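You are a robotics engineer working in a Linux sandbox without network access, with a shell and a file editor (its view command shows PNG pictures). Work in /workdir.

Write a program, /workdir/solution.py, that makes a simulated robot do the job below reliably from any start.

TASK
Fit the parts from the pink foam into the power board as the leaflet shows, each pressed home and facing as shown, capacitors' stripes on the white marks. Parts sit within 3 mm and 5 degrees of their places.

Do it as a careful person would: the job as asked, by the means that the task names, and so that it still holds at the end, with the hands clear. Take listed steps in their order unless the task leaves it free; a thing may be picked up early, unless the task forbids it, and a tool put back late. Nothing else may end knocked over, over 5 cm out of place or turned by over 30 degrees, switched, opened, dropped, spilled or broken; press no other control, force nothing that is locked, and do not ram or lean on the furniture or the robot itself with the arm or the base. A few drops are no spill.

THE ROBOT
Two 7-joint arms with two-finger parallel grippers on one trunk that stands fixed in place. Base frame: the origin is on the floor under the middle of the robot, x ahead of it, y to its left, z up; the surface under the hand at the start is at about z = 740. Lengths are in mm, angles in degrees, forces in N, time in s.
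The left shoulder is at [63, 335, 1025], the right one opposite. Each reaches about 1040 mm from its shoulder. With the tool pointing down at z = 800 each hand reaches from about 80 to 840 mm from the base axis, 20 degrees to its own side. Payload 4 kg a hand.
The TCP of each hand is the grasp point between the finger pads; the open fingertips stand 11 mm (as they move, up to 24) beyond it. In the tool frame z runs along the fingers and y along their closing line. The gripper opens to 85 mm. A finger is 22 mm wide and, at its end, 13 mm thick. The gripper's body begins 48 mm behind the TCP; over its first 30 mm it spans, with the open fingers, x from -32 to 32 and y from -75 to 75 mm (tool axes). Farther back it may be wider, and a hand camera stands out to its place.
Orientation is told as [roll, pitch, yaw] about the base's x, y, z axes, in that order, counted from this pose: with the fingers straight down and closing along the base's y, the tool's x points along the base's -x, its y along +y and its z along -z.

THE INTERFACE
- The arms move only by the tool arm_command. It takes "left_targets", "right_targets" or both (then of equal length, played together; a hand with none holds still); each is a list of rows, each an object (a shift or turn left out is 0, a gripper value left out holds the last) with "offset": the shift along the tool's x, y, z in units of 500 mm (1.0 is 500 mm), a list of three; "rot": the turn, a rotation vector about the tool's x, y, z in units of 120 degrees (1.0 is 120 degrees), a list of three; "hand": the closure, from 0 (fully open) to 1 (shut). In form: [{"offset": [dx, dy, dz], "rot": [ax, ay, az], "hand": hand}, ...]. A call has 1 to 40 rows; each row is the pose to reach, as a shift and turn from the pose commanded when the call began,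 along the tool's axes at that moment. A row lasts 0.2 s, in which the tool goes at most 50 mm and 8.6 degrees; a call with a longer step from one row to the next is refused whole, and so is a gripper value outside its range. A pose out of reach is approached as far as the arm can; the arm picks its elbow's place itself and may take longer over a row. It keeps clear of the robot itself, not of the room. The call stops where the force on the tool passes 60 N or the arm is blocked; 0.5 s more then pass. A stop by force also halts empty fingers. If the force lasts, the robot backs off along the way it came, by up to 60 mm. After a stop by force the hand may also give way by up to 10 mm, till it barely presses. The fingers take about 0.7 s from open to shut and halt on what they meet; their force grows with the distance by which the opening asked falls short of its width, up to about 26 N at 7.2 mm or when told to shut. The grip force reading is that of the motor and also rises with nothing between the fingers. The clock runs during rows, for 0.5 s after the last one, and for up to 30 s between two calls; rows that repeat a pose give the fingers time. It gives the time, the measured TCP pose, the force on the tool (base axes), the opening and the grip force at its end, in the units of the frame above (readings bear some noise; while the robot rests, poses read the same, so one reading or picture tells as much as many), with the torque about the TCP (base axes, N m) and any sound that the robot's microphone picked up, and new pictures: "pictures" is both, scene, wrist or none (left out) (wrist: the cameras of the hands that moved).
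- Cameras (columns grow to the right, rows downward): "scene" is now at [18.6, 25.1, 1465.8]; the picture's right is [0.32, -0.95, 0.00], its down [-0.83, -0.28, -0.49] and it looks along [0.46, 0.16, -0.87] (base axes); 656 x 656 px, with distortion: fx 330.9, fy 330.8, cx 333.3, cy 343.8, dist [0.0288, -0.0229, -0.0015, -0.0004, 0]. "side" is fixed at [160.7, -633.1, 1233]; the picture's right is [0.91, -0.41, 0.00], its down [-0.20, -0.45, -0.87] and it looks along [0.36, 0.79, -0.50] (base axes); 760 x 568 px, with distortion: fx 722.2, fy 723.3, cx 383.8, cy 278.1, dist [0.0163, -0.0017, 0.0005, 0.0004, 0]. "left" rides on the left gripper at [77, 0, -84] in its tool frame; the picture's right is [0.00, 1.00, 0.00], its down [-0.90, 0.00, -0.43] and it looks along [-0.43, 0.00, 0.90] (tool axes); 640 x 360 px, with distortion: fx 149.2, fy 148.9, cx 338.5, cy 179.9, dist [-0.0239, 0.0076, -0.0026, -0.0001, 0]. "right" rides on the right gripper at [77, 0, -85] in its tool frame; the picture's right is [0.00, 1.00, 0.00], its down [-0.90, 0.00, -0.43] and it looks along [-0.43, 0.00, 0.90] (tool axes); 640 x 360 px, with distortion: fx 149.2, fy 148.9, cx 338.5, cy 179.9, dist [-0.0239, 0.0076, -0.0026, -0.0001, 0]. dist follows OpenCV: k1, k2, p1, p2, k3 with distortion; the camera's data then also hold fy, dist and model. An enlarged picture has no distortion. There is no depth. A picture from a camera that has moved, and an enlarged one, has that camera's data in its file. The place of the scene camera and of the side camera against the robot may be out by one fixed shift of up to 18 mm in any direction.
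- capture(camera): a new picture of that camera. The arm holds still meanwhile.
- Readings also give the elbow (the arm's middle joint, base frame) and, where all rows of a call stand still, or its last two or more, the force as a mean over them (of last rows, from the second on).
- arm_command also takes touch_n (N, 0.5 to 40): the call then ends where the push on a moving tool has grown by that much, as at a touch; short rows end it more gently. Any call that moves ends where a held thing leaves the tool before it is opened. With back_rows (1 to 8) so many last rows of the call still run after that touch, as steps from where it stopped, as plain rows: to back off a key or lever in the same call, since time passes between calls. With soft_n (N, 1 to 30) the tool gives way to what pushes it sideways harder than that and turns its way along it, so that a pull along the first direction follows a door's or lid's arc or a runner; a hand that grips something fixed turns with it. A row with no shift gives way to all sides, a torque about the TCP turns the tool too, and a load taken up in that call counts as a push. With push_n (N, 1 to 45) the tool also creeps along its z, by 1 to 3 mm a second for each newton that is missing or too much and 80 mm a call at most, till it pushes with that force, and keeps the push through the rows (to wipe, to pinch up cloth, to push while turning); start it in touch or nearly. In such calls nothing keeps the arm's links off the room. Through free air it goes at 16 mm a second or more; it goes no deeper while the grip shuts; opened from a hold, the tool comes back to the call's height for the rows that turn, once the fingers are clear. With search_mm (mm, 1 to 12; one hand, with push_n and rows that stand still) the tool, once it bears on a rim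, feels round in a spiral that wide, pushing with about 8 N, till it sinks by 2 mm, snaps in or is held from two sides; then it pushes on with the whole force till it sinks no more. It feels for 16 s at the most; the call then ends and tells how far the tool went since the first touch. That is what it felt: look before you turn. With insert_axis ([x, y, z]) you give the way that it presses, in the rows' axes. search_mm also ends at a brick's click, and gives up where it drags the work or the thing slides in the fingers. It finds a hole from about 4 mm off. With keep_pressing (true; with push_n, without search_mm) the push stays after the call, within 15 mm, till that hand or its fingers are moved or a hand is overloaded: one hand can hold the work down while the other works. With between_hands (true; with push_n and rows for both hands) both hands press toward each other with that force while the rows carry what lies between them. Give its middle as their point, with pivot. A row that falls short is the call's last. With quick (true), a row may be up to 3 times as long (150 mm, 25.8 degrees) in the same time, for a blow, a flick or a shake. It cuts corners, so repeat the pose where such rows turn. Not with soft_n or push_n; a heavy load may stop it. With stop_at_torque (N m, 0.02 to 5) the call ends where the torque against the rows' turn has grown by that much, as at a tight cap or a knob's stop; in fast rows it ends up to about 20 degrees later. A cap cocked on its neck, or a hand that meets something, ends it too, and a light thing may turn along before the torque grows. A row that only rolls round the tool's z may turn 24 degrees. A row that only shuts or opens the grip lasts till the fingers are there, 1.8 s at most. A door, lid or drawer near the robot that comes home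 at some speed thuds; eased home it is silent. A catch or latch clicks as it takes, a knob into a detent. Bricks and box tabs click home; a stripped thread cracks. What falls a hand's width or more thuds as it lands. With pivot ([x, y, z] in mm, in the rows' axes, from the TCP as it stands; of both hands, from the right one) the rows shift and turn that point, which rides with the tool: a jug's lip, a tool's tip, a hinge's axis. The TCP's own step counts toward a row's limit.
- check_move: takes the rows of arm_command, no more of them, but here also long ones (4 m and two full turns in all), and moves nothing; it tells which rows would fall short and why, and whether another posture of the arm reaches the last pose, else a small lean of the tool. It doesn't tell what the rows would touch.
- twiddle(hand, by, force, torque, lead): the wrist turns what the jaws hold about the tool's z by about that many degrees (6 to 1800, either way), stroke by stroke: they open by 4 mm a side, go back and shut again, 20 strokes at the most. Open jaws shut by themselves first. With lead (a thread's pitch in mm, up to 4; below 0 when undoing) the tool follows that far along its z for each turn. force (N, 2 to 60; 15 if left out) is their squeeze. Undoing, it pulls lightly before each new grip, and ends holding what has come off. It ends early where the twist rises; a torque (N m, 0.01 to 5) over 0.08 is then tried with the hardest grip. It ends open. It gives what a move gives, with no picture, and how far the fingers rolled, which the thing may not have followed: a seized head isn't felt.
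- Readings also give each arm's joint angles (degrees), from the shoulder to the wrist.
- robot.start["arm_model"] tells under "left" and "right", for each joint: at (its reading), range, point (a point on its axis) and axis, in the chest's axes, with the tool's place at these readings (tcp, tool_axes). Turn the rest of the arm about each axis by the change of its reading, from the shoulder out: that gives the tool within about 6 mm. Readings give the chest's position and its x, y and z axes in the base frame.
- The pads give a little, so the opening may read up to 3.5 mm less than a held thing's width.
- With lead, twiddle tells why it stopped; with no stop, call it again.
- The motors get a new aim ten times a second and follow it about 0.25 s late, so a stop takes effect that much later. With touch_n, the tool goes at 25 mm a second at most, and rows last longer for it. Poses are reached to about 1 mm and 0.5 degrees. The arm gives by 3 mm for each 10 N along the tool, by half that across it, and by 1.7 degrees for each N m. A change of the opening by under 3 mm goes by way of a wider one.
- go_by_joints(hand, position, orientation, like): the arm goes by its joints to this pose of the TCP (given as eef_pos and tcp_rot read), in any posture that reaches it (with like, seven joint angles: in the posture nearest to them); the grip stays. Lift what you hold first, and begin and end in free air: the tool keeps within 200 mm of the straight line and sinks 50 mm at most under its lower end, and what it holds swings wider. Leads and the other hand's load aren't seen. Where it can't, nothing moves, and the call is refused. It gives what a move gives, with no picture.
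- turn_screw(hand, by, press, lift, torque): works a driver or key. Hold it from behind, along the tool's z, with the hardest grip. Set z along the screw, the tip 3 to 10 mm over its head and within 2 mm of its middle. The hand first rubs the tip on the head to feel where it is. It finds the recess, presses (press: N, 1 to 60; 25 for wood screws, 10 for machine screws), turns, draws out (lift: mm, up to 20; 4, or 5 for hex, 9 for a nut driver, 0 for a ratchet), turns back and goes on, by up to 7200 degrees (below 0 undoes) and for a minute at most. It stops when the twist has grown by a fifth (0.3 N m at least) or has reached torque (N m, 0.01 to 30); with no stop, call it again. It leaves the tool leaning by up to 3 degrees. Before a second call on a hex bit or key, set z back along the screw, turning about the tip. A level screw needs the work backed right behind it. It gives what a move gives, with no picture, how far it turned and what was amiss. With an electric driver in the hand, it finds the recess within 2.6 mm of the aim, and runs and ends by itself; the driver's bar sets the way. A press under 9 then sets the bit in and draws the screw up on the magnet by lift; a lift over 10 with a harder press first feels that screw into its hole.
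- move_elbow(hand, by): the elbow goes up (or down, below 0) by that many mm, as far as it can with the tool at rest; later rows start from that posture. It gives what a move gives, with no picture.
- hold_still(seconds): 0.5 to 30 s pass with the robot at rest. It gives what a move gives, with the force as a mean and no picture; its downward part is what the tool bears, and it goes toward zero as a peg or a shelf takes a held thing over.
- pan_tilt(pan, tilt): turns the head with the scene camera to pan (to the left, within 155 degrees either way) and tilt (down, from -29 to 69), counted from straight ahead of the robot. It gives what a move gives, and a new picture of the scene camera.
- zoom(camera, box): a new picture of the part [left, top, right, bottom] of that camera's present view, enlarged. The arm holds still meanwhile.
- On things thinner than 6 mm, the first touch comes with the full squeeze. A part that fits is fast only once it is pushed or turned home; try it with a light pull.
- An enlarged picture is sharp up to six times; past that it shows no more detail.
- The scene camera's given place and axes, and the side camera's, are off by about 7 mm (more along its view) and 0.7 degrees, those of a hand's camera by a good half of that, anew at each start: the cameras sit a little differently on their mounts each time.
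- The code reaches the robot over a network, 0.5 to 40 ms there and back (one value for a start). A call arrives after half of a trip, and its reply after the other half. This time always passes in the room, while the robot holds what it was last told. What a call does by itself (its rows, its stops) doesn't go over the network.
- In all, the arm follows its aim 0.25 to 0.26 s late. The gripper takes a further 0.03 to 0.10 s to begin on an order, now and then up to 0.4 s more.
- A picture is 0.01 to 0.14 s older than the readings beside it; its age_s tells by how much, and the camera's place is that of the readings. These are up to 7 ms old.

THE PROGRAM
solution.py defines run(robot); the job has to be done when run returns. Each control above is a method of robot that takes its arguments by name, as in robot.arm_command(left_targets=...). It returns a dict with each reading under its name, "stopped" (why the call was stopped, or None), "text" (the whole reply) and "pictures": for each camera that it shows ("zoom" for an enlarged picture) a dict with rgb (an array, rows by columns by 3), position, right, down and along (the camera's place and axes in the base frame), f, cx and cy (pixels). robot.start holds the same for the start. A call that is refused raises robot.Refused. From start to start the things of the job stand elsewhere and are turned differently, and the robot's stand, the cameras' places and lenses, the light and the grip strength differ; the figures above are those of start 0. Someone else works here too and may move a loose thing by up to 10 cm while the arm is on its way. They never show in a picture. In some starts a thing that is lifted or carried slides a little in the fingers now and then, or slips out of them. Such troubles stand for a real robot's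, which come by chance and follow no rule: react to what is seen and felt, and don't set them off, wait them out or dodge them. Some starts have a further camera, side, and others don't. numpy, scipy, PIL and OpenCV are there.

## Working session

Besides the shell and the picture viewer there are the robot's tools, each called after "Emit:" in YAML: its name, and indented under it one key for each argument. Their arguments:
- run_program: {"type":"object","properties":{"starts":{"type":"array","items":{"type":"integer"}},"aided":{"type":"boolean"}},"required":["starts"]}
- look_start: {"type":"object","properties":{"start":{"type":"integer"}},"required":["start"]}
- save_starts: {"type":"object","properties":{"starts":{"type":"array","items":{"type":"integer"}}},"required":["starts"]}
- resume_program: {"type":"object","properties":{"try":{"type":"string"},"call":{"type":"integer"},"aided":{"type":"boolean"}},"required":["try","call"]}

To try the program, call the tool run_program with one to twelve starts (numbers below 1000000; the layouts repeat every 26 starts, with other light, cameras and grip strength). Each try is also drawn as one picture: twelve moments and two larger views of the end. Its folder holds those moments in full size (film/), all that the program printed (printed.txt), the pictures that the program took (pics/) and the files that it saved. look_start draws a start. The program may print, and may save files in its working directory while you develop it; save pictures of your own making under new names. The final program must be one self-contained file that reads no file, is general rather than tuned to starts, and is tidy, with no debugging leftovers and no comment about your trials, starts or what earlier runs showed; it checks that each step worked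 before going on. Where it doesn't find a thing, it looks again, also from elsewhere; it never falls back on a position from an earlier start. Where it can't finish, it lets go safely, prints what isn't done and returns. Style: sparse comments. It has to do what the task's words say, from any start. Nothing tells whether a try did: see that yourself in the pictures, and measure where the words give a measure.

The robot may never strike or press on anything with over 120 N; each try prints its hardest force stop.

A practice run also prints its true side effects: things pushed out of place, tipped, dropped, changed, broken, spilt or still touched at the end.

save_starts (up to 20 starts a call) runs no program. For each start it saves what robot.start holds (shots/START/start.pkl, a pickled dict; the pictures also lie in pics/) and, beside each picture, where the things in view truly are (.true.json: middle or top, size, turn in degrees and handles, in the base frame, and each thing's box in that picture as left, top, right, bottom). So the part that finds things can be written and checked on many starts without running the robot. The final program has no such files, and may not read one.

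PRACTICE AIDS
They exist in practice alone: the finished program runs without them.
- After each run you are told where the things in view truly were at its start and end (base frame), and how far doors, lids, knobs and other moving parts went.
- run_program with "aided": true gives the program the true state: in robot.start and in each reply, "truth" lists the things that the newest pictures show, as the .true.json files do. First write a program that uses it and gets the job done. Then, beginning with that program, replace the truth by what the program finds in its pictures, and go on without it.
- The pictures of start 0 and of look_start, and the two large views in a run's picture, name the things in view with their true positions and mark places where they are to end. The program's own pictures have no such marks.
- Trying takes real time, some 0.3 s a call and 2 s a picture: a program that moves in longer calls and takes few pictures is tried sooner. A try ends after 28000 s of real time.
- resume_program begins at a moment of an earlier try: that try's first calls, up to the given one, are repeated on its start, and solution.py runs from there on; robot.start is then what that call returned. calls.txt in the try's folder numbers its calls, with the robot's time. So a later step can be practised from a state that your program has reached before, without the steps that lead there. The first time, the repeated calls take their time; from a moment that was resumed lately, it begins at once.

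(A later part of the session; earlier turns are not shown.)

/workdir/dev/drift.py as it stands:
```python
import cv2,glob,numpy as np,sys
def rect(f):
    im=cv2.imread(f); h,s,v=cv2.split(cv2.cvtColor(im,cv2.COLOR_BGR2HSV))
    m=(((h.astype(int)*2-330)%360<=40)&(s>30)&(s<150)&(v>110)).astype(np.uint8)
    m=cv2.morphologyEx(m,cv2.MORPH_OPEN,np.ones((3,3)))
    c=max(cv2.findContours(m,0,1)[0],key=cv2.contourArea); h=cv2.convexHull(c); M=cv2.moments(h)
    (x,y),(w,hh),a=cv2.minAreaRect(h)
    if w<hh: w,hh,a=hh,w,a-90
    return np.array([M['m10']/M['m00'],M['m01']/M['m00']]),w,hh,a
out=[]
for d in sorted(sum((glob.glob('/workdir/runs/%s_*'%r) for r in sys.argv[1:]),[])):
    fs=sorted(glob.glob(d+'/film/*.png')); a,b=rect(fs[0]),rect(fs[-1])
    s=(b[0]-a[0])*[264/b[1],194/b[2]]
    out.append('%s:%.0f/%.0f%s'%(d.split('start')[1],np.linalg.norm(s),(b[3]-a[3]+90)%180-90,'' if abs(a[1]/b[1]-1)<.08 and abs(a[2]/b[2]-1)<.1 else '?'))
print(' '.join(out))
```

Emit:
run_program:
  starts: [435,436,437,438,439,440,441,442,443,444,445,446]

```text
start 435: the program ran to its end; ended at 1939 s after 1449 calls; force stops 0; side effects: none; picture: runs/052_start435/film.png
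truly, at the start (base frame, mm): bare power board middle [565.0, 333.0, 755.0], turned 102.0 degrees; mains connector middle [595.0, -298.0, 745.0], turned -150.0 degrees; output connector middle [620.0, -269.0, 745.0], turned 141.0 degrees; mains capacitor middle [387.0, -77.0, 745.0], turned 98.0 degrees; mains capacitor middle [656.0, 10.0, 745.0], turned -37.0 degrees; film capacitor middle [397.0, 284.0, 744.0], turned 84.0 degrees; relay middle [442.0, 164.0, 747.0], turned 41.0 degrees; rectifier middle [543.0, -45.0, 760.0], turned -90.0 degrees; electrolytic capacitor middle [589.0, 105.0, 747.0], turned -117.0 degrees; electrolytic capacitor middle [741.0, -25.0, 747.0], turned -142.0 degrees; electrolytic capacitor middle [403.0, 65.0, 748.0], turned -88.0 degrees; electrolytic capacitor middle [661.0, -19.0, 748.0], turned 120.0 degrees; electrolytic capacitor middle [401.0, -25.0, 748.0], turned 5.0 degrees; line choke middle [383.0, -215.0, 749.0], turned 86.0 degrees; line choke middle [402.0, -178.0, 749.0], turned -115.0 degrees; standby transformer middle [697.0, 155.0, 751.0], turned 50.0 degrees
truly, at the end (base frame, mm): bare power board middle [565.0, 333.0, 755.0], turned 102.0 degrees; mains connector middle [647.0, 244.0, 774.0], turned 102.0 degrees; output connector middle [525.0, 430.0, 774.0], turned -78.0 degrees; mains capacitor middle [639.0, 283.0, 776.0], turned -78.0 degrees; mains capacitor middle [565.0, 233.0, 776.0], turned -78.0 degrees; film capacitor middle [595.0, 288.0, 775.0], turned -78.0 degrees; relay middle [629.0, 328.0, 777.0], turned 102.0 degrees; rectifier middle [514.0, 272.0, 777.0], turned 102.0 degrees; electrolytic capacitor middle [612.0, 412.0, 778.0], turned 102.0 degrees; electrolytic capacitor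 middle [605.0, 445.0, 778.0], turned 102.0 degrees; electrolytic capacitor middle [564.0, 437.0, 780.0], turned 102.0 degrees; electrolytic capacitor middle [532.0, 393.0, 780.0], turned 102.0 degrees; electrolytic capacitor middle [571.0, 401.0, 780.0], turned 102.0 degrees; line choke middle [524.0, 224.0, 779.0], turned -78.0 degrees; line choke middle [604.0, 241.0, 779.0], turned -78.0 degrees; standby transformer middle [620.0, 373.0, 777.0], turned 102.0 degrees
trying again: the output connector has moved
trying again: the output connector is not where it was seen
trying again: a part slipped out of the fingers
all parts are fitted

start 436: the program ran to its end; ended at 1990 s after 1372 calls; force stops 0; side effects: none; picture: runs/052_start436/film.png
truly, at the start (base frame, mm): bare power board middle [414.0, 175.0, 755.0], turned -88.0 degrees; mains connector middle [515.0, -327.0, 745.0], turned 42.0 degrees; output connector middle [307.0, -266.0, 745.0], turned -170.0 degrees; mains capacitor middle [594.0, -181.0, 745.0], turned -144.0 degrees; mains capacitor middle [402.0, -24.0, 749.0], turned 166.0 degrees; film capacitor middle [573.0, -131.0, 744.0], turned -163.0 degrees; relay middle [598.0, 1.0, 747.0], turned -118.0 degrees; rectifier middle [444.0, -145.0, 760.0], turned -89.0 degrees; electrolytic capacitor middle [278.0, -55.0, 746.0], turned 146.0 degrees; electrolytic capacitor middle [615.0, 171.0, 746.0], turned -114.0 degrees; electrolytic capacitor middle [590.0, -46.0, 748.0], turned -1.0 degrees; electrolytic capacitor middle [329.0, -8.0, 748.0], turned -95.0 degrees; electrolytic capacitor middle [355.0, -6.0, 748.0], turned 179.0 degrees; line choke middle [288.0, -330.0, 749.0], turned -27.0 degrees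; line choke middle [554.0, -312.0, 749.0], turned 124.0 degrees; standby transformer middle [526.0, -73.0, 760.0], turned 152.0 degrees
truly, at the end (base frame, mm): bare power board middle [414.0, 175.0, 755.0], turned -88.0 degrees; mains connector middle [349.0, 276.0, 773.0], turned -88.0 degrees; output connector middle [437.0, 73.0, 774.0], turned 92.0 degrees; mains capacitor middle [431.0, 274.0, 776.0], turned -88.0 degrees; mains capacitor middle [350.0, 238.0, 776.0], turned -88.0 degrees; film capacitor middle [393.0, 224.0, 775.0], turned 92.0 degrees; relay middle [351.0, 191.0, 777.0], turned -88.0 degrees; rectifier middle [475.0, 227.0, 777.0], turned -88.0 degrees; electrolytic capacitor middle [354.0, 105.0, 778.0], turned -88.0 degrees; electrolytic capacitor middle [355.0, 72.0, 778.0], turned -88.0 degrees; electrolytic capacitor middle [396.0, 109.0, 780.0], turned -88.0 degrees; electrolytic capacitor middle [397.0, 72.0, 780.0], turned -88.0 degrees; electrolytic capacitor middle [436.0, 110.0, 780.0], turned -88.0 degrees; line choke middle [473.0, 275.0, 779.0], turned 92.0 degrees; line choke middle [391.0, 273.0, 779.0], turned 92.0 degrees; standby transformer middle [353.0, 146.0, 777.0], turned -88.0 degrees
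trying again: a part slipped out of the fingers
trying again: the line choke is not where it was seen
all parts are fitted

start 437: the program ran to its end; ended at 1939 s after 1393 calls; force stops 0; side effects: none; picture: runs/052_start437/film.png
truly, at the start (base frame, mm): bare power board middle [440.0, 300.0, 755.0], turned -96.0 degrees; mains connector middle [522.0, -295.0, 745.0], turned 132.0 degrees; output connector middle [237.0, -167.0, 745.0], turned 14.0 degrees; mains capacitor middle [536.0, -31.0, 745.0], turned 149.0 degrees; mains capacitor middle [516.0, -112.0, 745.0], turned 20.0 degrees; film capacitor middle [291.0, 70.0, 744.0], turned 38.0 degrees; relay middle [219.0, -114.0, 747.0], turned 33.0 degrees; rectifier middle [393.0, -95.0, 760.0], turned -90.0 degrees; electrolytic capacitor middle [258.0, -228.0, 746.0], turned -89.0 degrees; electrolytic capacitor middle [231.0, -30.0, 746.0], turned 63.0 degrees; electrolytic capacitor middle [454.0, -265.0, 752.0], turned -6.0 degrees; electrolytic capacitor middle [384.0, -317.0, 748.0], turned 103.0 degrees; electrolytic capacitor middle [282.0, -310.0, 748.0], turned -44.0 degrees; line choke middle [308.0, -257.0, 762.0], turned 118.0 degrees; line choke middle [454.0, 44.0, 749.0], turned 25.0 degrees; standby transformer middle [248.0, 71.0, 751.0], turned -171.0 degrees
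truly, at the end (base frame, mm): bare power board middle [440.0, 300.0, 755.0], turned -96.0 degrees; mains connector middle [389.0, 408.0, 773.0], turned -96.0 degrees; output connector middle [450.0, 195.0, 773.0], turned -96.0 degrees; mains capacitor middle [470.0, 395.0, 776.0], turned 84.0 degrees; mains capacitor middle [385.0, 369.0, 776.0], turned 84.0 degrees; film capacitor middle [425.0, 352.0, 775.0], turned 84.0 degrees; relay middle [380.0, 324.0, 777.0], turned -96.0 degrees; rectifier middle [507.0, 343.0, 777.0], turned 84.0 degrees; electrolytic capacitor middle [368.0, 204.0, 778.0], turned -96.0 degrees; electrolytic capacitor middle [372.0, 238.0, 778.0], turned -96.0 degrees; electrolytic capacitor middle [453.0, 232.0, 780.0], turned -96.0 degrees; electrolytic capacitor middle [414.0, 236.0, 780.0], turned -96.0 degrees; electrolytic capacitor middle [410.0, 200.0, 780.0], turned -96.0 degrees; line choke middle [430.0, 399.0, 779.0], turned -96.0 degrees; line choke middle [512.0, 391.0, 779.0], turned -96.0 degrees; standby transformer middle [376.0, 278.0, 777.0], turned -96.0 degrees
trying again: the fingers did not close on the relay as planned
trying again: the relay is not where it was seen
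all parts are fitted

start 438: the program ran to its end; ended at 2055 s after 1491 calls; force stops 1, the hardest at 60 N; side effects: none; picture: runs/052_start438/film.png
truly, at the start (base frame, mm): bare power board middle [487.0, 248.0, 755.0], turned 66.0 degrees; mains connector middle [349.0, -238.0, 745.0], turned 62.0 degrees; output connector middle [649.0, 41.0, 745.0], turned -107.0 degrees; mains capacitor middle [325.0, -7.0, 745.0], turned 32.0 degrees; mains capacitor middle [324.0, -97.0, 752.0], turned -7.0 degrees; film capacitor middle [624.0, -242.0, 744.0], turned 160.0 degrees; relay middle [346.0, -178.0, 747.0], turned -76.0 degrees; rectifier middle [494.0, -95.0, 760.0], turned -90.0 degrees; electrolytic capacitor middle [471.0, 29.0, 746.0], turned -1.0 degrees; electrolytic capacitor middle [323.0, -132.0, 747.0], turned 13.0 degrees; electrolytic capacitor middle [350.0, -299.0, 748.0], turned -162.0 degrees; electrolytic capacitor middle [452.0, 53.0, 748.0], turned -73.0 degrees; electrolytic capacitor middle [477.0, -278.0, 748.0], turned 75.0 degrees; line choke middle [330.0, -71.0, 749.0], turned 173.0 degrees; line choke middle [334.0, -317.0, 749.0], turned 21.0 degrees; standby transformer middle [656.0, -14.0, 751.0], turned -110.0 degrees
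truly, at the end (base frame, mm): bare power board middle [487.0, 248.0, 755.0], turned 66.0 degrees; mains connector middle [502.0, 128.0, 773.0], turned 66.0 degrees; output connector middle [511.0, 351.0, 773.0], turned 66.0 degrees; mains capacitor middle [518.0, 164.0, 776.0], turned 66.0 degrees; mains capacitor middle [429.0, 167.0, 776.0], turned -114.0 degrees; film capacitor middle [485.0, 194.0, 775.0], turned 66.0 degrees; relay middle [536.0, 206.0, 777.0], turned 66.0 degrees; rectifier middle [410.0, 227.0, 777.0], turned -114.0 degrees; electrolytic capacitor middle [586.0, 316.0, 778.0], turned 66.0 degrees; electrolytic capacitor middle [572.0, 285.0, 778.0], turned 66.0 degrees; electrolytic capacitor middle [496.0, 316.0, 780.0], turned 66.0 degrees; electrolytic capacitor middle [547.0, 333.0, 780.0], turned 66.0 degrees; electrolytic capacitor middle [533.0, 300.0, 780.0], turned 66.0 degrees; line choke middle [391.0, 184.0, 779.0], turned 66.0 degrees; line choke middle [465.0, 150.0, 779.0], turned 66.0 degrees; standby transformer middle [555.0, 248.0, 777.0], turned 66.0 degrees
trying again: a part slipped out of the fingers
trying again: the heat sink is not where it was seen
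trying again: the bulk capacitor sticks fast
trying again: a part slipped out of the fingers
trying again: the bulk capacitor sticks fast
all parts are fitted

start 439: the program ran to its end; ended at 1601 s after 1174 calls; force stops 0; side effects: none; picture: runs/052_start439/film.png
truly, at the start (base frame, mm): bare power board middle [504.0, 301.0, 755.0], turned 98.0 degrees; mains connector middle [612.0, -245.0, 745.0], turned -105.0 degrees; output connector middle [650.0, -214.0, 745.0], turned -125.0 degrees; mains capacitor middle [366.0, 54.0, 745.0], turned -45.0 degrees; mains capacitor middle [443.0, -325.0, 745.0], turned 38.0 degrees; film capacitor middle [337.0, -218.0, 744.0], turned 88.0 degrees; relay middle [598.0, -11.0, 747.0], turned -153.0 degrees; rectifier middle [493.0, -95.0, 760.0], turned -90.0 degrees; electrolytic capacitor middle [443.0, -292.0, 746.0], turned -158.0 degrees; electrolytic capacitor middle [428.0, 51.0, 747.0], turned -103.0 degrees; electrolytic capacitor middle [483.0, -370.0, 748.0], turned -83.0 degrees; electrolytic capacitor middle [352.0, -311.0, 748.0], turned -151.0 degrees; electrolytic capacitor middle [344.0, -116.0, 748.0], turned -116.0 degrees; line choke middle [495.0, 37.0, 749.0], turned -163.0 degrees; line choke middle [617.0, -148.0, 749.0], turned 148.0 degrees; standby transformer middle [337.0, -17.0, 751.0], turned 177.0 degrees
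truly, at the end (base frame, mm): bare power board middle [504.0, 301.0, 755.0], turned 98.0 degrees; mains connector middle [580.0, 207.0, 773.0], turned -82.0 degrees; output connector middle [470.0, 400.0, 774.0], turned -82.0 degrees; mains capacitor middle [574.0, 246.0, 776.0], turned 98.0 degrees; mains capacitor middle [498.0, 201.0, 776.0], turned -82.0 degrees; film capacitor middle [531.0, 254.0, 775.0], turned -82.0 degrees; relay middle [568.0, 292.0, 777.0], turned 98.0 degrees; rectifier middle [450.0, 243.0, 777.0], turned -82.0 degrees; electrolytic capacitor middle [552.0, 410.0, 778.0], turned 98.0 degrees; electrolytic capacitor middle [556.0, 377.0, 778.0], turned 98.0 degrees; electrolytic capacitor middle [515.0, 369.0, 780.0], turned 98.0 degrees; electrolytic capacitor middle [510.0, 404.0, 780.0], turned 98.0 degrees; electrolytic capacitor middle [475.0, 364.0, 780.0], turned 98.0 degrees; line choke middle [537.0, 206.0, 779.0], turned 98.0 degrees; line choke middle [456.0, 195.0, 779.0], turned 98.0 degrees; standby transformer middle [562.0, 337.0, 777.0], turned 98.0 degrees
all parts are fitted

start 440: the program ran to its end; ended at 1790 s after 1264 calls; force stops 0; side effects: none; picture: runs/052_start440/film.png
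truly, at the start (base frame, mm): bare power board middle [407.0, 123.0, 755.0], turned -88.0 degrees; mains connector middle [574.0, -208.0, 745.0], turned 90.0 degrees; output connector middle [273.0, -155.0, 745.0], turned 136.0 degrees; mains capacitor middle [263.0, -319.0, 745.0], turned -75.0 degrees; mains capacitor middle [339.0, -410.0, 745.0], turned 110.0 degrees; film capacitor middle [313.0, -353.0, 749.0], turned -102.0 degrees; relay middle [559.0, -375.0, 747.0], turned 14.0 degrees; rectifier middle [443.0, -195.0, 760.0], turned -90.0 degrees; electrolytic capacitor middle [568.0, -65.0, 747.0], turned 33.0 degrees; electrolytic capacitor middle [558.0, -311.0, 747.0], turned 58.0 degrees; electrolytic capacitor middle [598.0, 89.0, 748.0], turned -42.0 degrees; electrolytic capacitor middle [550.0, 12.0, 748.0], turned 138.0 degrees; electrolytic capacitor middle [352.0, -64.0, 748.0], turned -38.0 degrees; line choke middle [355.0, -259.0, 762.0], turned 83.0 degrees; line choke middle [453.0, -65.0, 749.0], turned 171.0 degrees; standby transformer middle [598.0, -254.0, 751.0], turned -5.0 degrees
truly, at the end (base frame, mm): bare power board middle [407.0, 123.0, 755.0], turned -88.0 degrees; mains connector middle [341.0, 224.0, 773.0], turned 92.0 degrees; output connector middle [432.0, 19.0, 774.0], turned 92.0 degrees; mains capacitor middle [424.0, 222.0, 776.0], turned 92.0 degrees; mains capacitor middle [343.0, 185.0, 776.0], turned -88.0 degrees; film capacitor middle [386.0, 172.0, 775.0], turned -88.0 degrees; relay middle [345.0, 139.0, 777.0], turned 92.0 degrees; rectifier middle [467.0, 175.0, 777.0], turned -88.0 degrees; electrolytic capacitor middle [348.0, 53.0, 777.0], turned -88.0 degrees; electrolytic capacitor middle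 [350.0, 18.0, 778.0], turned -88.0 degrees; electrolytic capacitor middle [390.0, 56.0, 780.0], turned -88.0 degrees; electrolytic capacitor middle [430.0, 58.0, 780.0], turned -88.0 degrees; electrolytic capacitor middle [391.0, 20.0, 780.0], turned -88.0 degrees; line choke middle [466.0, 224.0, 779.0], turned -88.0 degrees; line choke middle [384.0, 220.0, 779.0], turned 92.0 degrees; standby transformer middle [347.0, 93.0, 777.0], turned -88.0 degrees
trying again: the line choke sticks fast
all parts are fitted

start 441: the program ran to its end; ended at 1734 s after 1313 calls; force stops 0; side effects: none; picture: runs/052_start441/film.png
truly, at the start (base frame, mm): bare power board middle [465.0, 327.0, 755.0], turned 110.0 degrees; mains connector middle [573.0, -12.0, 745.0], turned 120.0 degrees; output connector middle [295.0, -81.0, 745.0], turned -65.0 degrees; mains capacitor middle [504.0, -320.0, 745.0], turned -126.0 degrees; mains capacitor middle [429.0, -310.0, 745.0], turned 174.0 degrees; film capacitor middle [334.0, -258.0, 744.0], turned -2.0 degrees; relay middle [567.0, -128.0, 747.0], turned 98.0 degrees; rectifier middle [443.0, -45.0, 760.0], turned -90.0 degrees; electrolytic capacitor middle [541.0, -82.0, 747.0], turned 126.0 degrees; electrolytic capacitor middle [409.0, -255.0, 746.0], turned -83.0 degrees; electrolytic capacitor middle [264.0, -145.0, 748.0], turned 96.0 degrees; electrolytic capacitor middle [583.0, 21.0, 748.0], turned 166.0 degrees; electrolytic capacitor middle [297.0, -205.0, 748.0], turned -176.0 degrees; line choke middle [487.0, 93.0, 749.0], turned 148.0 degrees; line choke middle [348.0, 145.0, 749.0], turned 53.0 degrees; standby transformer middle [292.0, 58.0, 751.0], turned -3.0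 degrees
truly, at the end (base frame, mm): bare power board middle [465.0, 327.0, 755.0], turned 110.0 degrees; mains connector middle [558.0, 251.0, 773.0], turned -70.0 degrees; output connector middle [411.0, 419.0, 773.0], turned -70.0 degrees; mains capacitor middle [479.0, 228.0, 776.0], turned 110.0 degrees; mains capacitor middle [545.0, 288.0, 776.0], turned 110.0 degrees; film capacitor middle [501.0, 287.0, 775.0], turned 110.0 degrees; relay middle [529.0, 331.0, 777.0], turned -70.0 degrees; rectifier middle [423.0, 260.0, 777.0], turned 110.0 degrees; electrolytic capacitor middle [501.0, 412.0, 778.0], turned 110.0 degrees; electrolytic capacitor middle [489.0, 444.0, 778.0], turned 110.0 degrees; electrolytic capacitor middle [462.0, 396.0, 780.0], turned 110.0 degrees; electrolytic capacitor middle [424.0, 383.0, 780.0], turned 110.0 degrees; electrolytic capacitor middle [449.0, 430.0, 780.0], turned 110.0 degrees; line choke middle [439.0, 214.0, 779.0], turned -70.0 degrees; line choke middle [517.0, 242.0, 779.0], turned -70.0 degrees; standby transformer middle [514.0, 374.0, 777.0], turned 110.0 degrees
trying again: the blue capacitor has moved
trying again: the blue capacitor is not where it was seen
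trying again: a part slipped out of the fingers
trying again: a part slipped out of the fingers
all parts are fitted

start 442: the program ran to its end; ended at 1757 s after 1292 calls; force stops 0; side effects: none; picture: runs/052_start442/film.png
truly, at the start (base frame, mm): bare power board middle [434.0, 380.0, 755.0], turned -143.0 degrees; mains connector middle [585.0, 53.0, 745.0], turned -49.0 degrees; output connector middle [291.0, 68.0, 745.0], turned -157.0 degrees; mains capacitor middle [356.0, -156.0, 759.0], turned -28.0 degrees; mains capacitor middle [554.0, 177.0, 745.0], turned -67.0 degrees; film capacitor middle [310.0, -204.0, 744.0], turned 28.0 degrees; relay middle [593.0, -47.0, 747.0], turned -101.0 degrees; rectifier middle [443.0, 5.0, 760.0], turned -90.0 degrees; electrolytic capacitor middle [520.0, 30.0, 761.0], turned -90.0 degrees; electrolytic capacitor middle [449.0, 145.0, 747.0], turned 79.0 degrees; electrolytic capacitor middle [266.0, 24.0, 748.0], turned 142.0 degrees; electrolytic capacitor middle [307.0, 140.0, 748.0], turned 120.0 degrees; electrolytic capacitor middle [485.0, 166.0, 748.0], turned 96.0 degrees; line choke middle [301.0, -5.0, 749.0], turned -80.0 degrees; line choke middle [366.0, -200.0, 749.0], turned 35.0 degrees; standby transformer middle [551.0, -53.0, 751.0], turned 56.0 degrees
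truly, at the end (base frame, mm): bare power board middle [434.0, 380.0, 755.0], turned -143.0 degrees; mains connector middle [481.0, 492.0, 774.0], turned 37.0 degrees; output connector middle [363.0, 303.0, 773.0], turned -143.0 degrees; mains capacitor middle [449.0, 468.0, 776.0], turned -143.0 degrees; mains capacitor middle [525.0, 423.0, 776.0], turned -143.0 degrees; film capacitor middle [463.0, 426.0, 775.0], turned 37.0 degrees; relay middle [412.0, 441.0, 777.0], turned -143.0 degrees; rectifier middle [512.0, 361.0, 777.0], turned -143.0 degrees; electrolytic capacitor middle [316.0, 369.0, 778.0], turned -143.0 degrees; electrolytic capacitor middle [343.0, 390.0, 778.0], turned -143.0 degrees; electrolytic capacitor middle [394.0, 325.0, 780.0], turned -143.0 degrees; electrolytic capacitor middle [341.0, 336.0, 780.0], turned -143.0 degrees; electrolytic capacitor middle [370.0, 357.0, 780.0], turned -143.0 degrees; line choke middle [501.0, 455.0, 779.0], turned -143.0 degrees; line choke middle [550.0, 389.0, 779.0], turned -143.0 degrees; standby transformer middle [375.0, 413.0, 777.0], turned -143.0 degrees
trying again: the blue capacitor sticks fast
trying again: a part slipped out of the fingers
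trying again: the heat sink is not where it was seen
all parts are fitted

start 443: the program ran to its end; ended at 1707 s after 1267 calls; force stops 0; side effects: none; picture: runs/052_start443/film.png
truly, at the start (base frame, mm): bare power board middle [507.0, 209.0, 755.0], turned 87.0 degrees; mains connector middle [531.0, -140.0, 747.0], turned -141.0 degrees; output connector middle [288.0, 83.0, 745.0], turned 129.0 degrees; mains capacitor middle [553.0, -2.0, 745.0], turned 128.0 degrees; mains capacitor middle [278.0, -294.0, 745.0], turned 75.0 degrees; film capacitor middle [358.0, -359.0, 744.0], turned 148.0 degrees; relay middle [464.0, -358.0, 747.0], turned 160.0 degrees; rectifier middle [443.0, -145.0, 760.0], turned -90.0 degrees; electrolytic capacitor middle [264.0, -256.0, 747.0], turned 136.0 degrees; electrolytic capacitor middle [281.0, -77.0, 746.0], turned 62.0 degrees; electrolytic capacitor middle [557.0, -122.0, 748.0], turned 92.0 degrees; electrolytic capacitor middle [290.0, -202.0, 748.0], turned -89.0 degrees; electrolytic capacitor middle [347.0, 90.0, 748.0], turned 46.0 degrees; line choke middle [600.0, -218.0, 749.0], turned -38.0 degrees; line choke middle [272.0, -174.0, 749.0], turned 154.0 degrees; standby transformer middle [487.0, 23.0, 751.0], turned 56.0 degrees
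truly, at the end (base frame, mm): bare power board middle [507.0, 209.0, 755.0], turned 87.0 degrees; mains connector middle [564.0, 102.0, 773.0], turned 87.0 degrees; output connector middle [492.0, 314.0, 773.0], turned -93.0 degrees; mains capacitor middle [566.0, 142.0, 776.0], turned -93.0 degrees; mains capacitor middle [482.0, 112.0, 776.0], turned -93.0 degrees; film capacitor middle [525.0, 158.0, 775.0], turned -93.0 degrees; relay middle [568.0, 188.0, 777.0], turned 87.0 degrees; rectifier middle [443.0, 162.0, 777.0], turned 87.0 degrees; electrolytic capacitor middle [574.0, 307.0, 778.0], turned 87.0 degrees; electrolytic capacitor middle [572.0, 274.0, 778.0], turned 87.0 degrees; electrolytic capacitor middle [532.0, 309.0, 780.0], turned 87.0 degrees; electrolytic capacitor middle [490.0, 275.0, 780.0], turned 87.0 degrees; electrolytic capacitor middle [530.0, 273.0, 780.0], turned 87.0 degrees; line choke middle [522.0, 110.0, 779.0], turned 87.0 degrees; line choke middle [440.0, 114.0, 779.0], turned -93.0 degrees; standby transformer middle [570.0, 234.0, 777.0], turned 87.0 degrees
trying again: there is no way to seat the main transformer
all parts are fitted

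start 444: the program ran to its end; ended at 1819 s after 1316 calls; force stops 0; side effects: none; picture: runs/052_start444/film.png
truly, at the start (base frame, mm): bare power board middle [459.0, 258.0, 755.0], turned 74.0 degrees; mains connector middle [318.0, -354.0, 745.0], turned 167.0 degrees; output connector middle [568.0, 47.0, 745.0], turned -165.0 degrees; mains capacitor middle [327.0, 52.0, 745.0], turned 38.0 degrees; mains capacitor middle [343.0, -288.0, 745.0], turned -170.0 degrees; film capacitor middle [601.0, -12.0, 744.0], turned -12.0 degrees; relay middle [300.0, -156.0, 747.0], turned -134.0 degrees; rectifier middle [443.0, -95.0, 760.0], turned -90.0 degrees; electrolytic capacitor middle [562.0, 13.0, 747.0], turned 114.0 degrees; electrolytic capacitor middle [474.0, -310.0, 747.0], turned -170.0 degrees; electrolytic capacitor middle [491.0, -60.0, 764.0], turned -65.0 degrees; electrolytic capacitor middle [587.0, -288.0, 748.0], turned -123.0 degrees; electrolytic capacitor middle [266.0, -212.0, 748.0], turned 125.0 degrees; line choke middle [549.0, -184.0, 749.0], turned 91.0 degrees; line choke middle [302.0, -22.0, 749.0], turned -72.0 degrees; standby transformer middle [297.0, -243.0, 751.0], turned -59.0 degrees
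truly, at the end (base frame, mm): bare power board middle [459.0, 258.0, 755.0], turned 74.0 degrees; mains connector middle [490.0, 141.0, 774.0], turned -106.0 degrees; output connector middle [468.0, 363.0, 773.0], turned -106.0 degrees; mains capacitor middle [501.0, 180.0, 776.0], turned 74.0 degrees; mains capacitor middle [413.0, 169.0, 776.0], turned 74.0 degrees; film capacitor middle [464.0, 204.0, 775.0], turned 74.0 degrees; relay middle [514.0, 224.0, 777.0], turned 74.0 degrees; rectifier middle [385.0, 227.0, 777.0], turned -106.0 degrees; electrolytic capacitor middle [547.0, 339.0, 778.0], turned 74.0 degrees; electrolytic capacitor middle [537.0, 307.0, 778.0], turned 74.0 degrees; electrolytic capacitor middle [506.0, 350.0, 780.0], turned 74.0 degrees; electrolytic capacitor middle [496.0, 316.0, 780.0], turned 74.0 degrees; electrolytic capacitor middle [458.0, 327.0, 780.0], turned 74.0 degrees; line choke middle [372.0, 181.0, 779.0], turned -106.0 degrees; line choke middle [451.0, 158.0, 779.0], turned 74.0 degrees; standby transformer middle [526.0, 268.0, 777.0], turned 74.0 degrees
all parts are fitted

start 445: the program ran to its end; ended at 1772 s after 1257 calls; force stops 0; side effects: none; picture: runs/052_start445/film.png
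truly, at the start (base frame, mm): bare power board middle [423.0, 320.0, 755.0], turned -173.0 degrees; mains connector middle [299.0, -2.0, 745.0], turned -57.0 degrees; output connector middle [327.0, 84.0, 745.0], turned 47.0 degrees; mains capacitor middle [284.0, -136.0, 745.0], turned 123.0 degrees; mains capacitor middle [477.0, -205.0, 760.0], turned -28.0 degrees; film capacitor middle [586.0, -79.0, 744.0], turned 99.0 degrees; relay middle [337.0, 140.0, 747.0], turned -6.0 degrees; rectifier middle [443.0, -45.0, 760.0], turned -90.0 degrees; electrolytic capacitor middle [547.0, 20.0, 746.0], turned 39.0 degrees; electrolytic capacitor middle [289.0, 127.0, 746.0], turned 31.0 degrees; electrolytic capacitor middle [291.0, 52.0, 748.0], turned -74.0 degrees; electrolytic capacitor middle [289.0, -99.0, 748.0], turned -154.0 degrees; electrolytic capacitor middle [321.0, -309.0, 748.0], turned -139.0 degrees; line choke middle [621.0, 66.0, 749.0], turned -87.0 degrees; line choke middle [567.0, -51.0, 749.0], turned -118.0 degrees; standby transformer middle [411.0, 99.0, 751.0], turned -92.0 degrees
truly, at the end (base frame, mm): bare power board middle [423.0, 320.0, 755.0], turned -173.0 degrees; mains connector middle [519.0, 394.0, 774.0], turned 7.0 degrees; output connector middle [323.0, 287.0, 774.0], turned 7.0 degrees; mains capacitor middle [480.0, 389.0, 776.0], turned 7.0 degrees; mains capacitor middle [523.0, 312.0, 776.0], turned -173.0 degrees; film capacitor middle [471.0, 346.0, 775.0], turned -173.0 degrees; relay middle [434.0, 383.0, 777.0], turned 7.0 degrees; rectifier middle [481.0, 264.0, 777.0], turned -173.0 degrees; electrolytic capacitor middle [314.0, 369.0, 778.0], turned -173.0 degrees; electrolytic capacitor middle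 [348.0, 373.0, 778.0], turned -173.0 degrees; electrolytic capacitor middle [319.0, 327.0, 780.0], turned -173.0 degrees; electrolytic capacitor middle [360.0, 292.0, 780.0], turned -173.0 degrees; electrolytic capacitor middle [355.0, 332.0, 780.0], turned -173.0 degrees; line choke middle [519.0, 351.0, 779.0], turned 7.0 degrees; line choke middle [528.0, 270.0, 779.0], turned -173.0 degrees; standby transformer middle [388.0, 378.0, 777.0], turned -173.0 degrees
all parts are fitted

start 446: the program ran to its end; ended at 1509 s after 1105 calls; force stops 0; side effects: none; picture: runs/052_start446/film.png
truly, at the start (base frame, mm): bare power board middle [459.0, 293.0, 755.0], turned 95.0 degrees; mains connector middle [504.0, 40.0, 745.0], turned -8.0 degrees; output connector middle [486.0, 65.0, 745.0], turned -59.0 degrees; mains capacitor middle [642.0, -143.0, 745.0], turned -15.0 degrees; mains capacitor middle [364.0, 104.0, 745.0], turned -108.0 degrees; film capacitor middle [347.0, -115.0, 744.0], turned 176.0 degrees; relay middle [317.0, -3.0, 747.0], turned 144.0 degrees; rectifier middle [493.0, -95.0, 760.0], turned -90.0 degrees; electrolytic capacitor middle [402.0, 113.0, 747.0], turned 9.0 degrees; electrolytic capacitor middle [649.0, -78.0, 747.0], turned -45.0 degrees; electrolytic capacitor middle [344.0, 58.0, 748.0], turned -84.0 degrees; electrolytic capacitor middle [387.0, 14.0, 763.0], turned -29.0 degrees; electrolytic capacitor middle [344.0, -277.0, 748.0], turned -175.0 degrees; line choke middle [572.0, 37.0, 749.0], turned -180.0 degrees; line choke middle [345.0, -235.0, 749.0], turned 98.0 degrees; standby transformer middle [500.0, -285.0, 751.0], turned -95.0 degrees
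truly, at the end (base frame, mm): bare power board middle [459.0, 294.0, 755.0], turned 95.0 degrees; mains connector middle [530.0, 196.0, 773.0], turned -85.0 degrees; output connector middle [430.0, 396.0, 773.0], turned -85.0 degrees; mains capacitor middle [448.0, 194.0, 776.0], turned -85.0 degrees; mains capacitor middle [526.0, 235.0, 776.0], turned 95.0 degrees; film capacitor middle [483.0, 245.0, 775.0], turned -85.0 degrees; relay middle [522.0, 281.0, 777.0], turned -85.0 degrees; rectifier middle [402.0, 238.0, 777.0], turned 95.0 degrees; electrolytic capacitor middle [512.0, 400.0, 778.0], turned 95.0 degrees; electrolytic capacitor middle [515.0, 366.0, 778.0], turned 95.0 degrees; electrolytic capacitor middle [433.0, 357.0, 780.0], turned 95.0 degrees; electrolytic capacitor middle [470.0, 397.0, 780.0], turned 95.0 degrees; electrolytic capacitor middle [473.0, 361.0, 780.0], turned 95.0 degrees; line choke middle [406.0, 191.0, 779.0], turned -85.0 degrees; line choke middle [488.0, 198.0, 779.0], turned 95.0 degrees; standby transformer middle [518.0, 327.0, 777.0], turned 95.0 degrees
all parts are fitted
```

```bash
cd /workdir && python3 dev/drift.py 052 2>&1 | tail -15; dev/py ends2.py '052_*' 2>&1 | tail -3; ls runs/052_start438 | head -20; grep -n -i "stop" runs/052_start438/calls.txt | head -20; cat runs/052_start438/printed.txt
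```

```text
435:0/1 436:2/0 437:4/-0 438:120/67? 439:0/-0 440:5/0 441:0/0 442:5/-3 443:1/-0 444:1/0 445:2/-1 446:0/0
calls.txt
film
film.png
pics
printed.txt
solution.py
trying again: a part slipped out of the fingers
trying again: the heat sink is not where it was seen
trying again: the bulk capacitor sticks fast
trying again: a part slipped out of the fingers
trying again: the bulk capacitor sticks fast
all parts are fitted
```

View /workdir/pics/t.png

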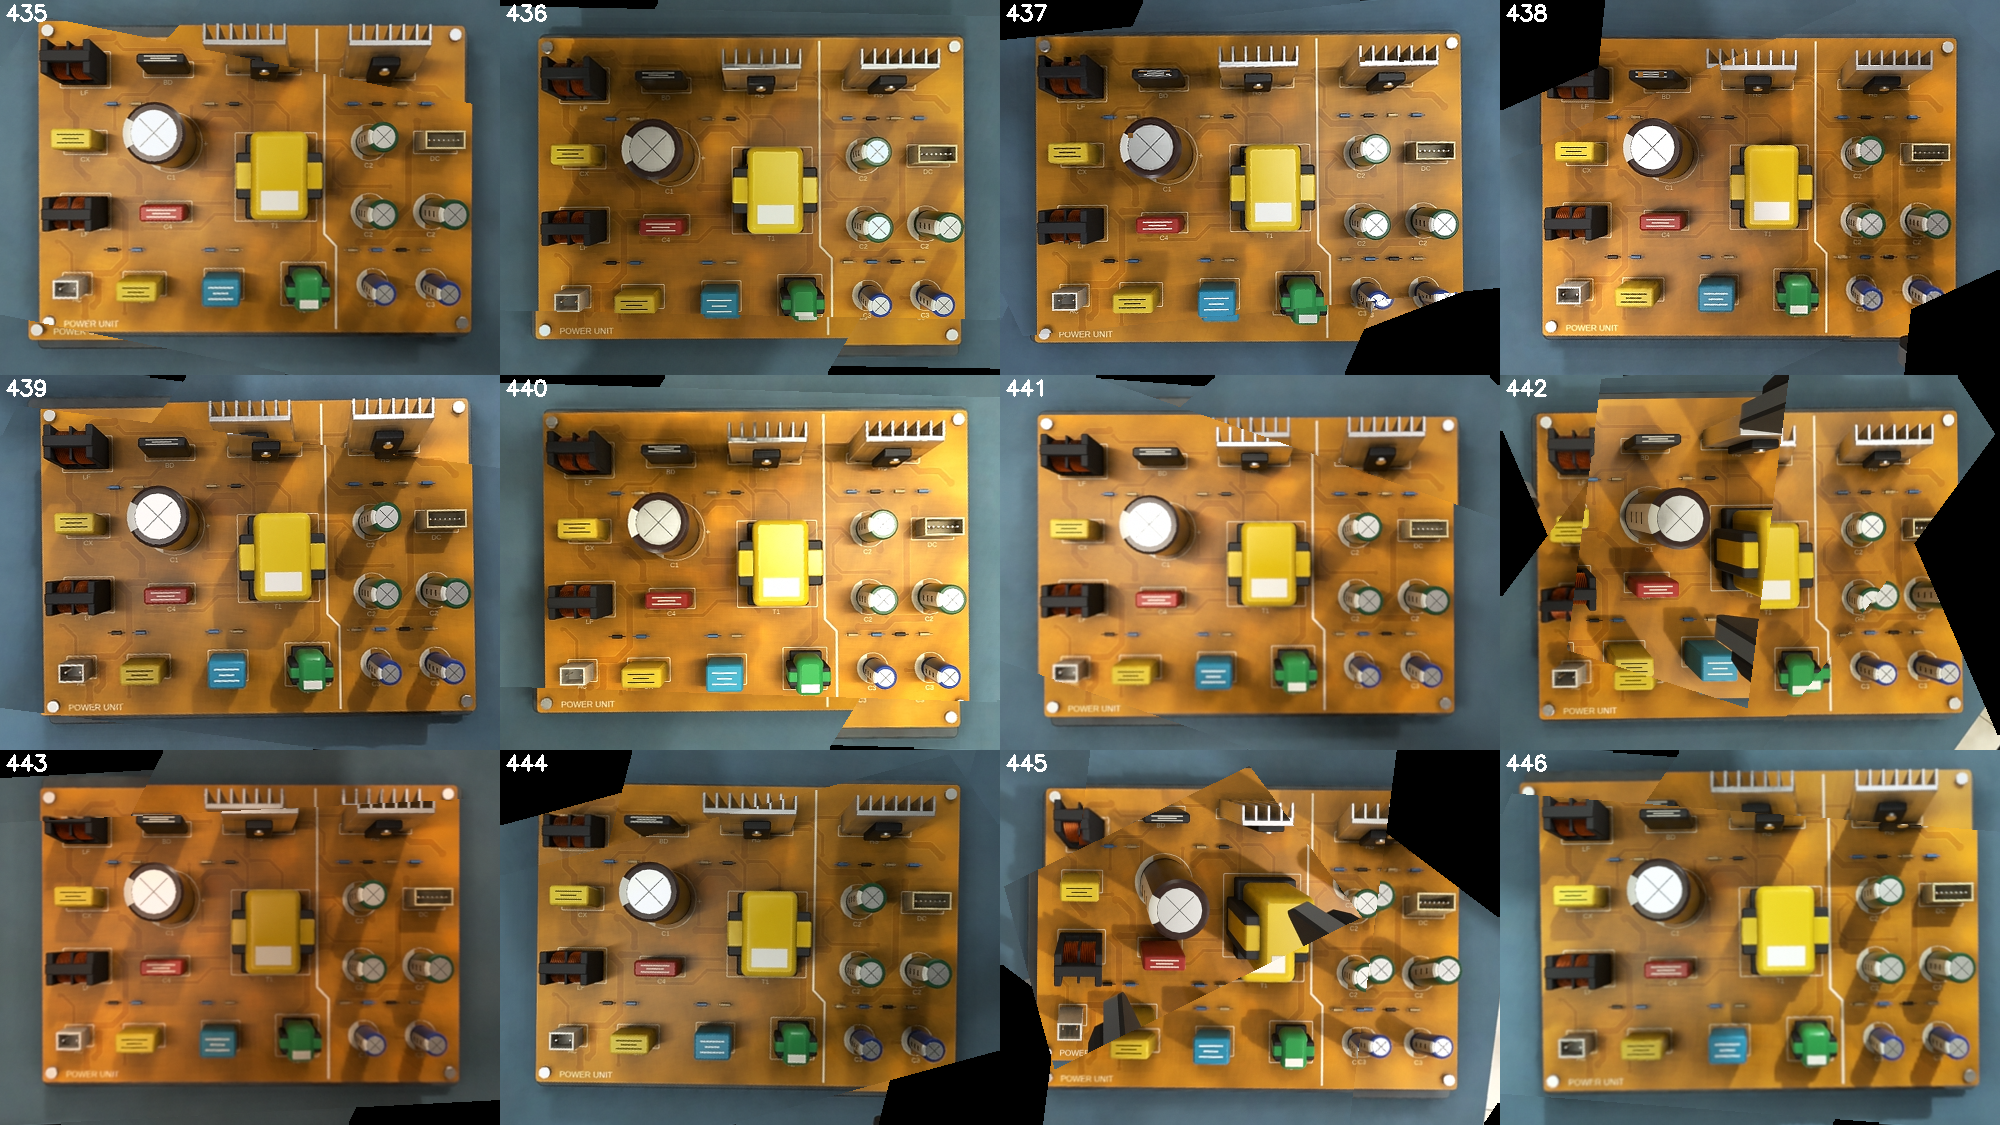

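```bash
cd /workdir && cat dev/drift.py; head -5 runs/052_start438/calls.txt; grep -n -i -E "force|60|block|left the" runs/052_start438/calls.txt | grep -v "^[0-9]*:[0-9 ]*arm_command *$" | head -20; ls runs/052_start438/pics | wc -l; ls runs/052_start438/film
```

```text
import cv2,glob,numpy as np,sys
def rect(f):
    im=cv2.imread(f); h,s,v=cv2.split(cv2.cvtColor(im,cv2.COLOR_BGR2HSV))
    m=(((h.astype(int)*2-330)%360<=40)&(s>30)&(s<150)&(v>110)).astype(np.uint8)
    m=cv2.morphologyEx(m,cv2.MORPH_OPEN,np.ones((3,3)))
    c=max(cv2.findContours(m,0,1)[0],key=cv2.contourArea); h=cv2.convexHull(c); M=cv2.moments(h)
    (x,y),(w,hh),a=cv2.minAreaRect(h)
    if w<hh: w,hh,a=hh,w,a-90
    return np.array([M['m10']/M['m00'],M['m01']/M['m00']]),w,hh,a
out=[]
for d in sorted(sum((glob.glob('/workdir/runs/%s_*'%r) for r in sys.argv[1:]),[])):
    fs=sorted(glob.glob(d+'/film/*.png')); a,b=rect(fs[0]),rect(fs[-1])
    s=(b[0]-a[0])*[264/b[1],194/b[2]]
    out.append('%s:%.0f/%.0f%s'%(d.split('start')[1],np.linalg.norm(s),(b[3]-a[3]+90)%180-90,'' if abs(a[1]/b[1]-1)<.08 and abs(a[2]/b[2]-1)<.1 else '?'))
print(' '.join(out))
1 2.8 s arm_command
2 4.4 s arm_command
3 4.4 s zoom
4 4.5 s zoom
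5 4.5 s zoom
60:60 56.0 s arm_command
127:127 160.4 s arm_command
160:160 217.7 s arm_command
200:200 260.6 s move_elbow
260:260 336.4 s arm_command
275:275 360.2 s arm_command
276:276 360.9 s arm_command
360:360 470.4 s arm_command
447:447 602.7 s arm_command
448:448 603.6 s arm_command
449:449 604.4 s arm_command
450:450 605.3 s arm_command
451:451 606.0 s arm_command
452:452 607.9 s arm_command
453:453 608.8 s arm_command
460:460 617.1 s zoom
560:560 758.8 s arm_command
562:562 760.9 s arm_command
600:600 804.4 s arm_command
601:601 805.8 s arm_command
654
00_0s.png
01_54s.png
02_120s.png
03_194s.png
04_307s.png
05_470s.png
06_762s.png
07_937s.png
08_1154s.png
09_1424s.png
10_1755s.png
11_2055s.png
```

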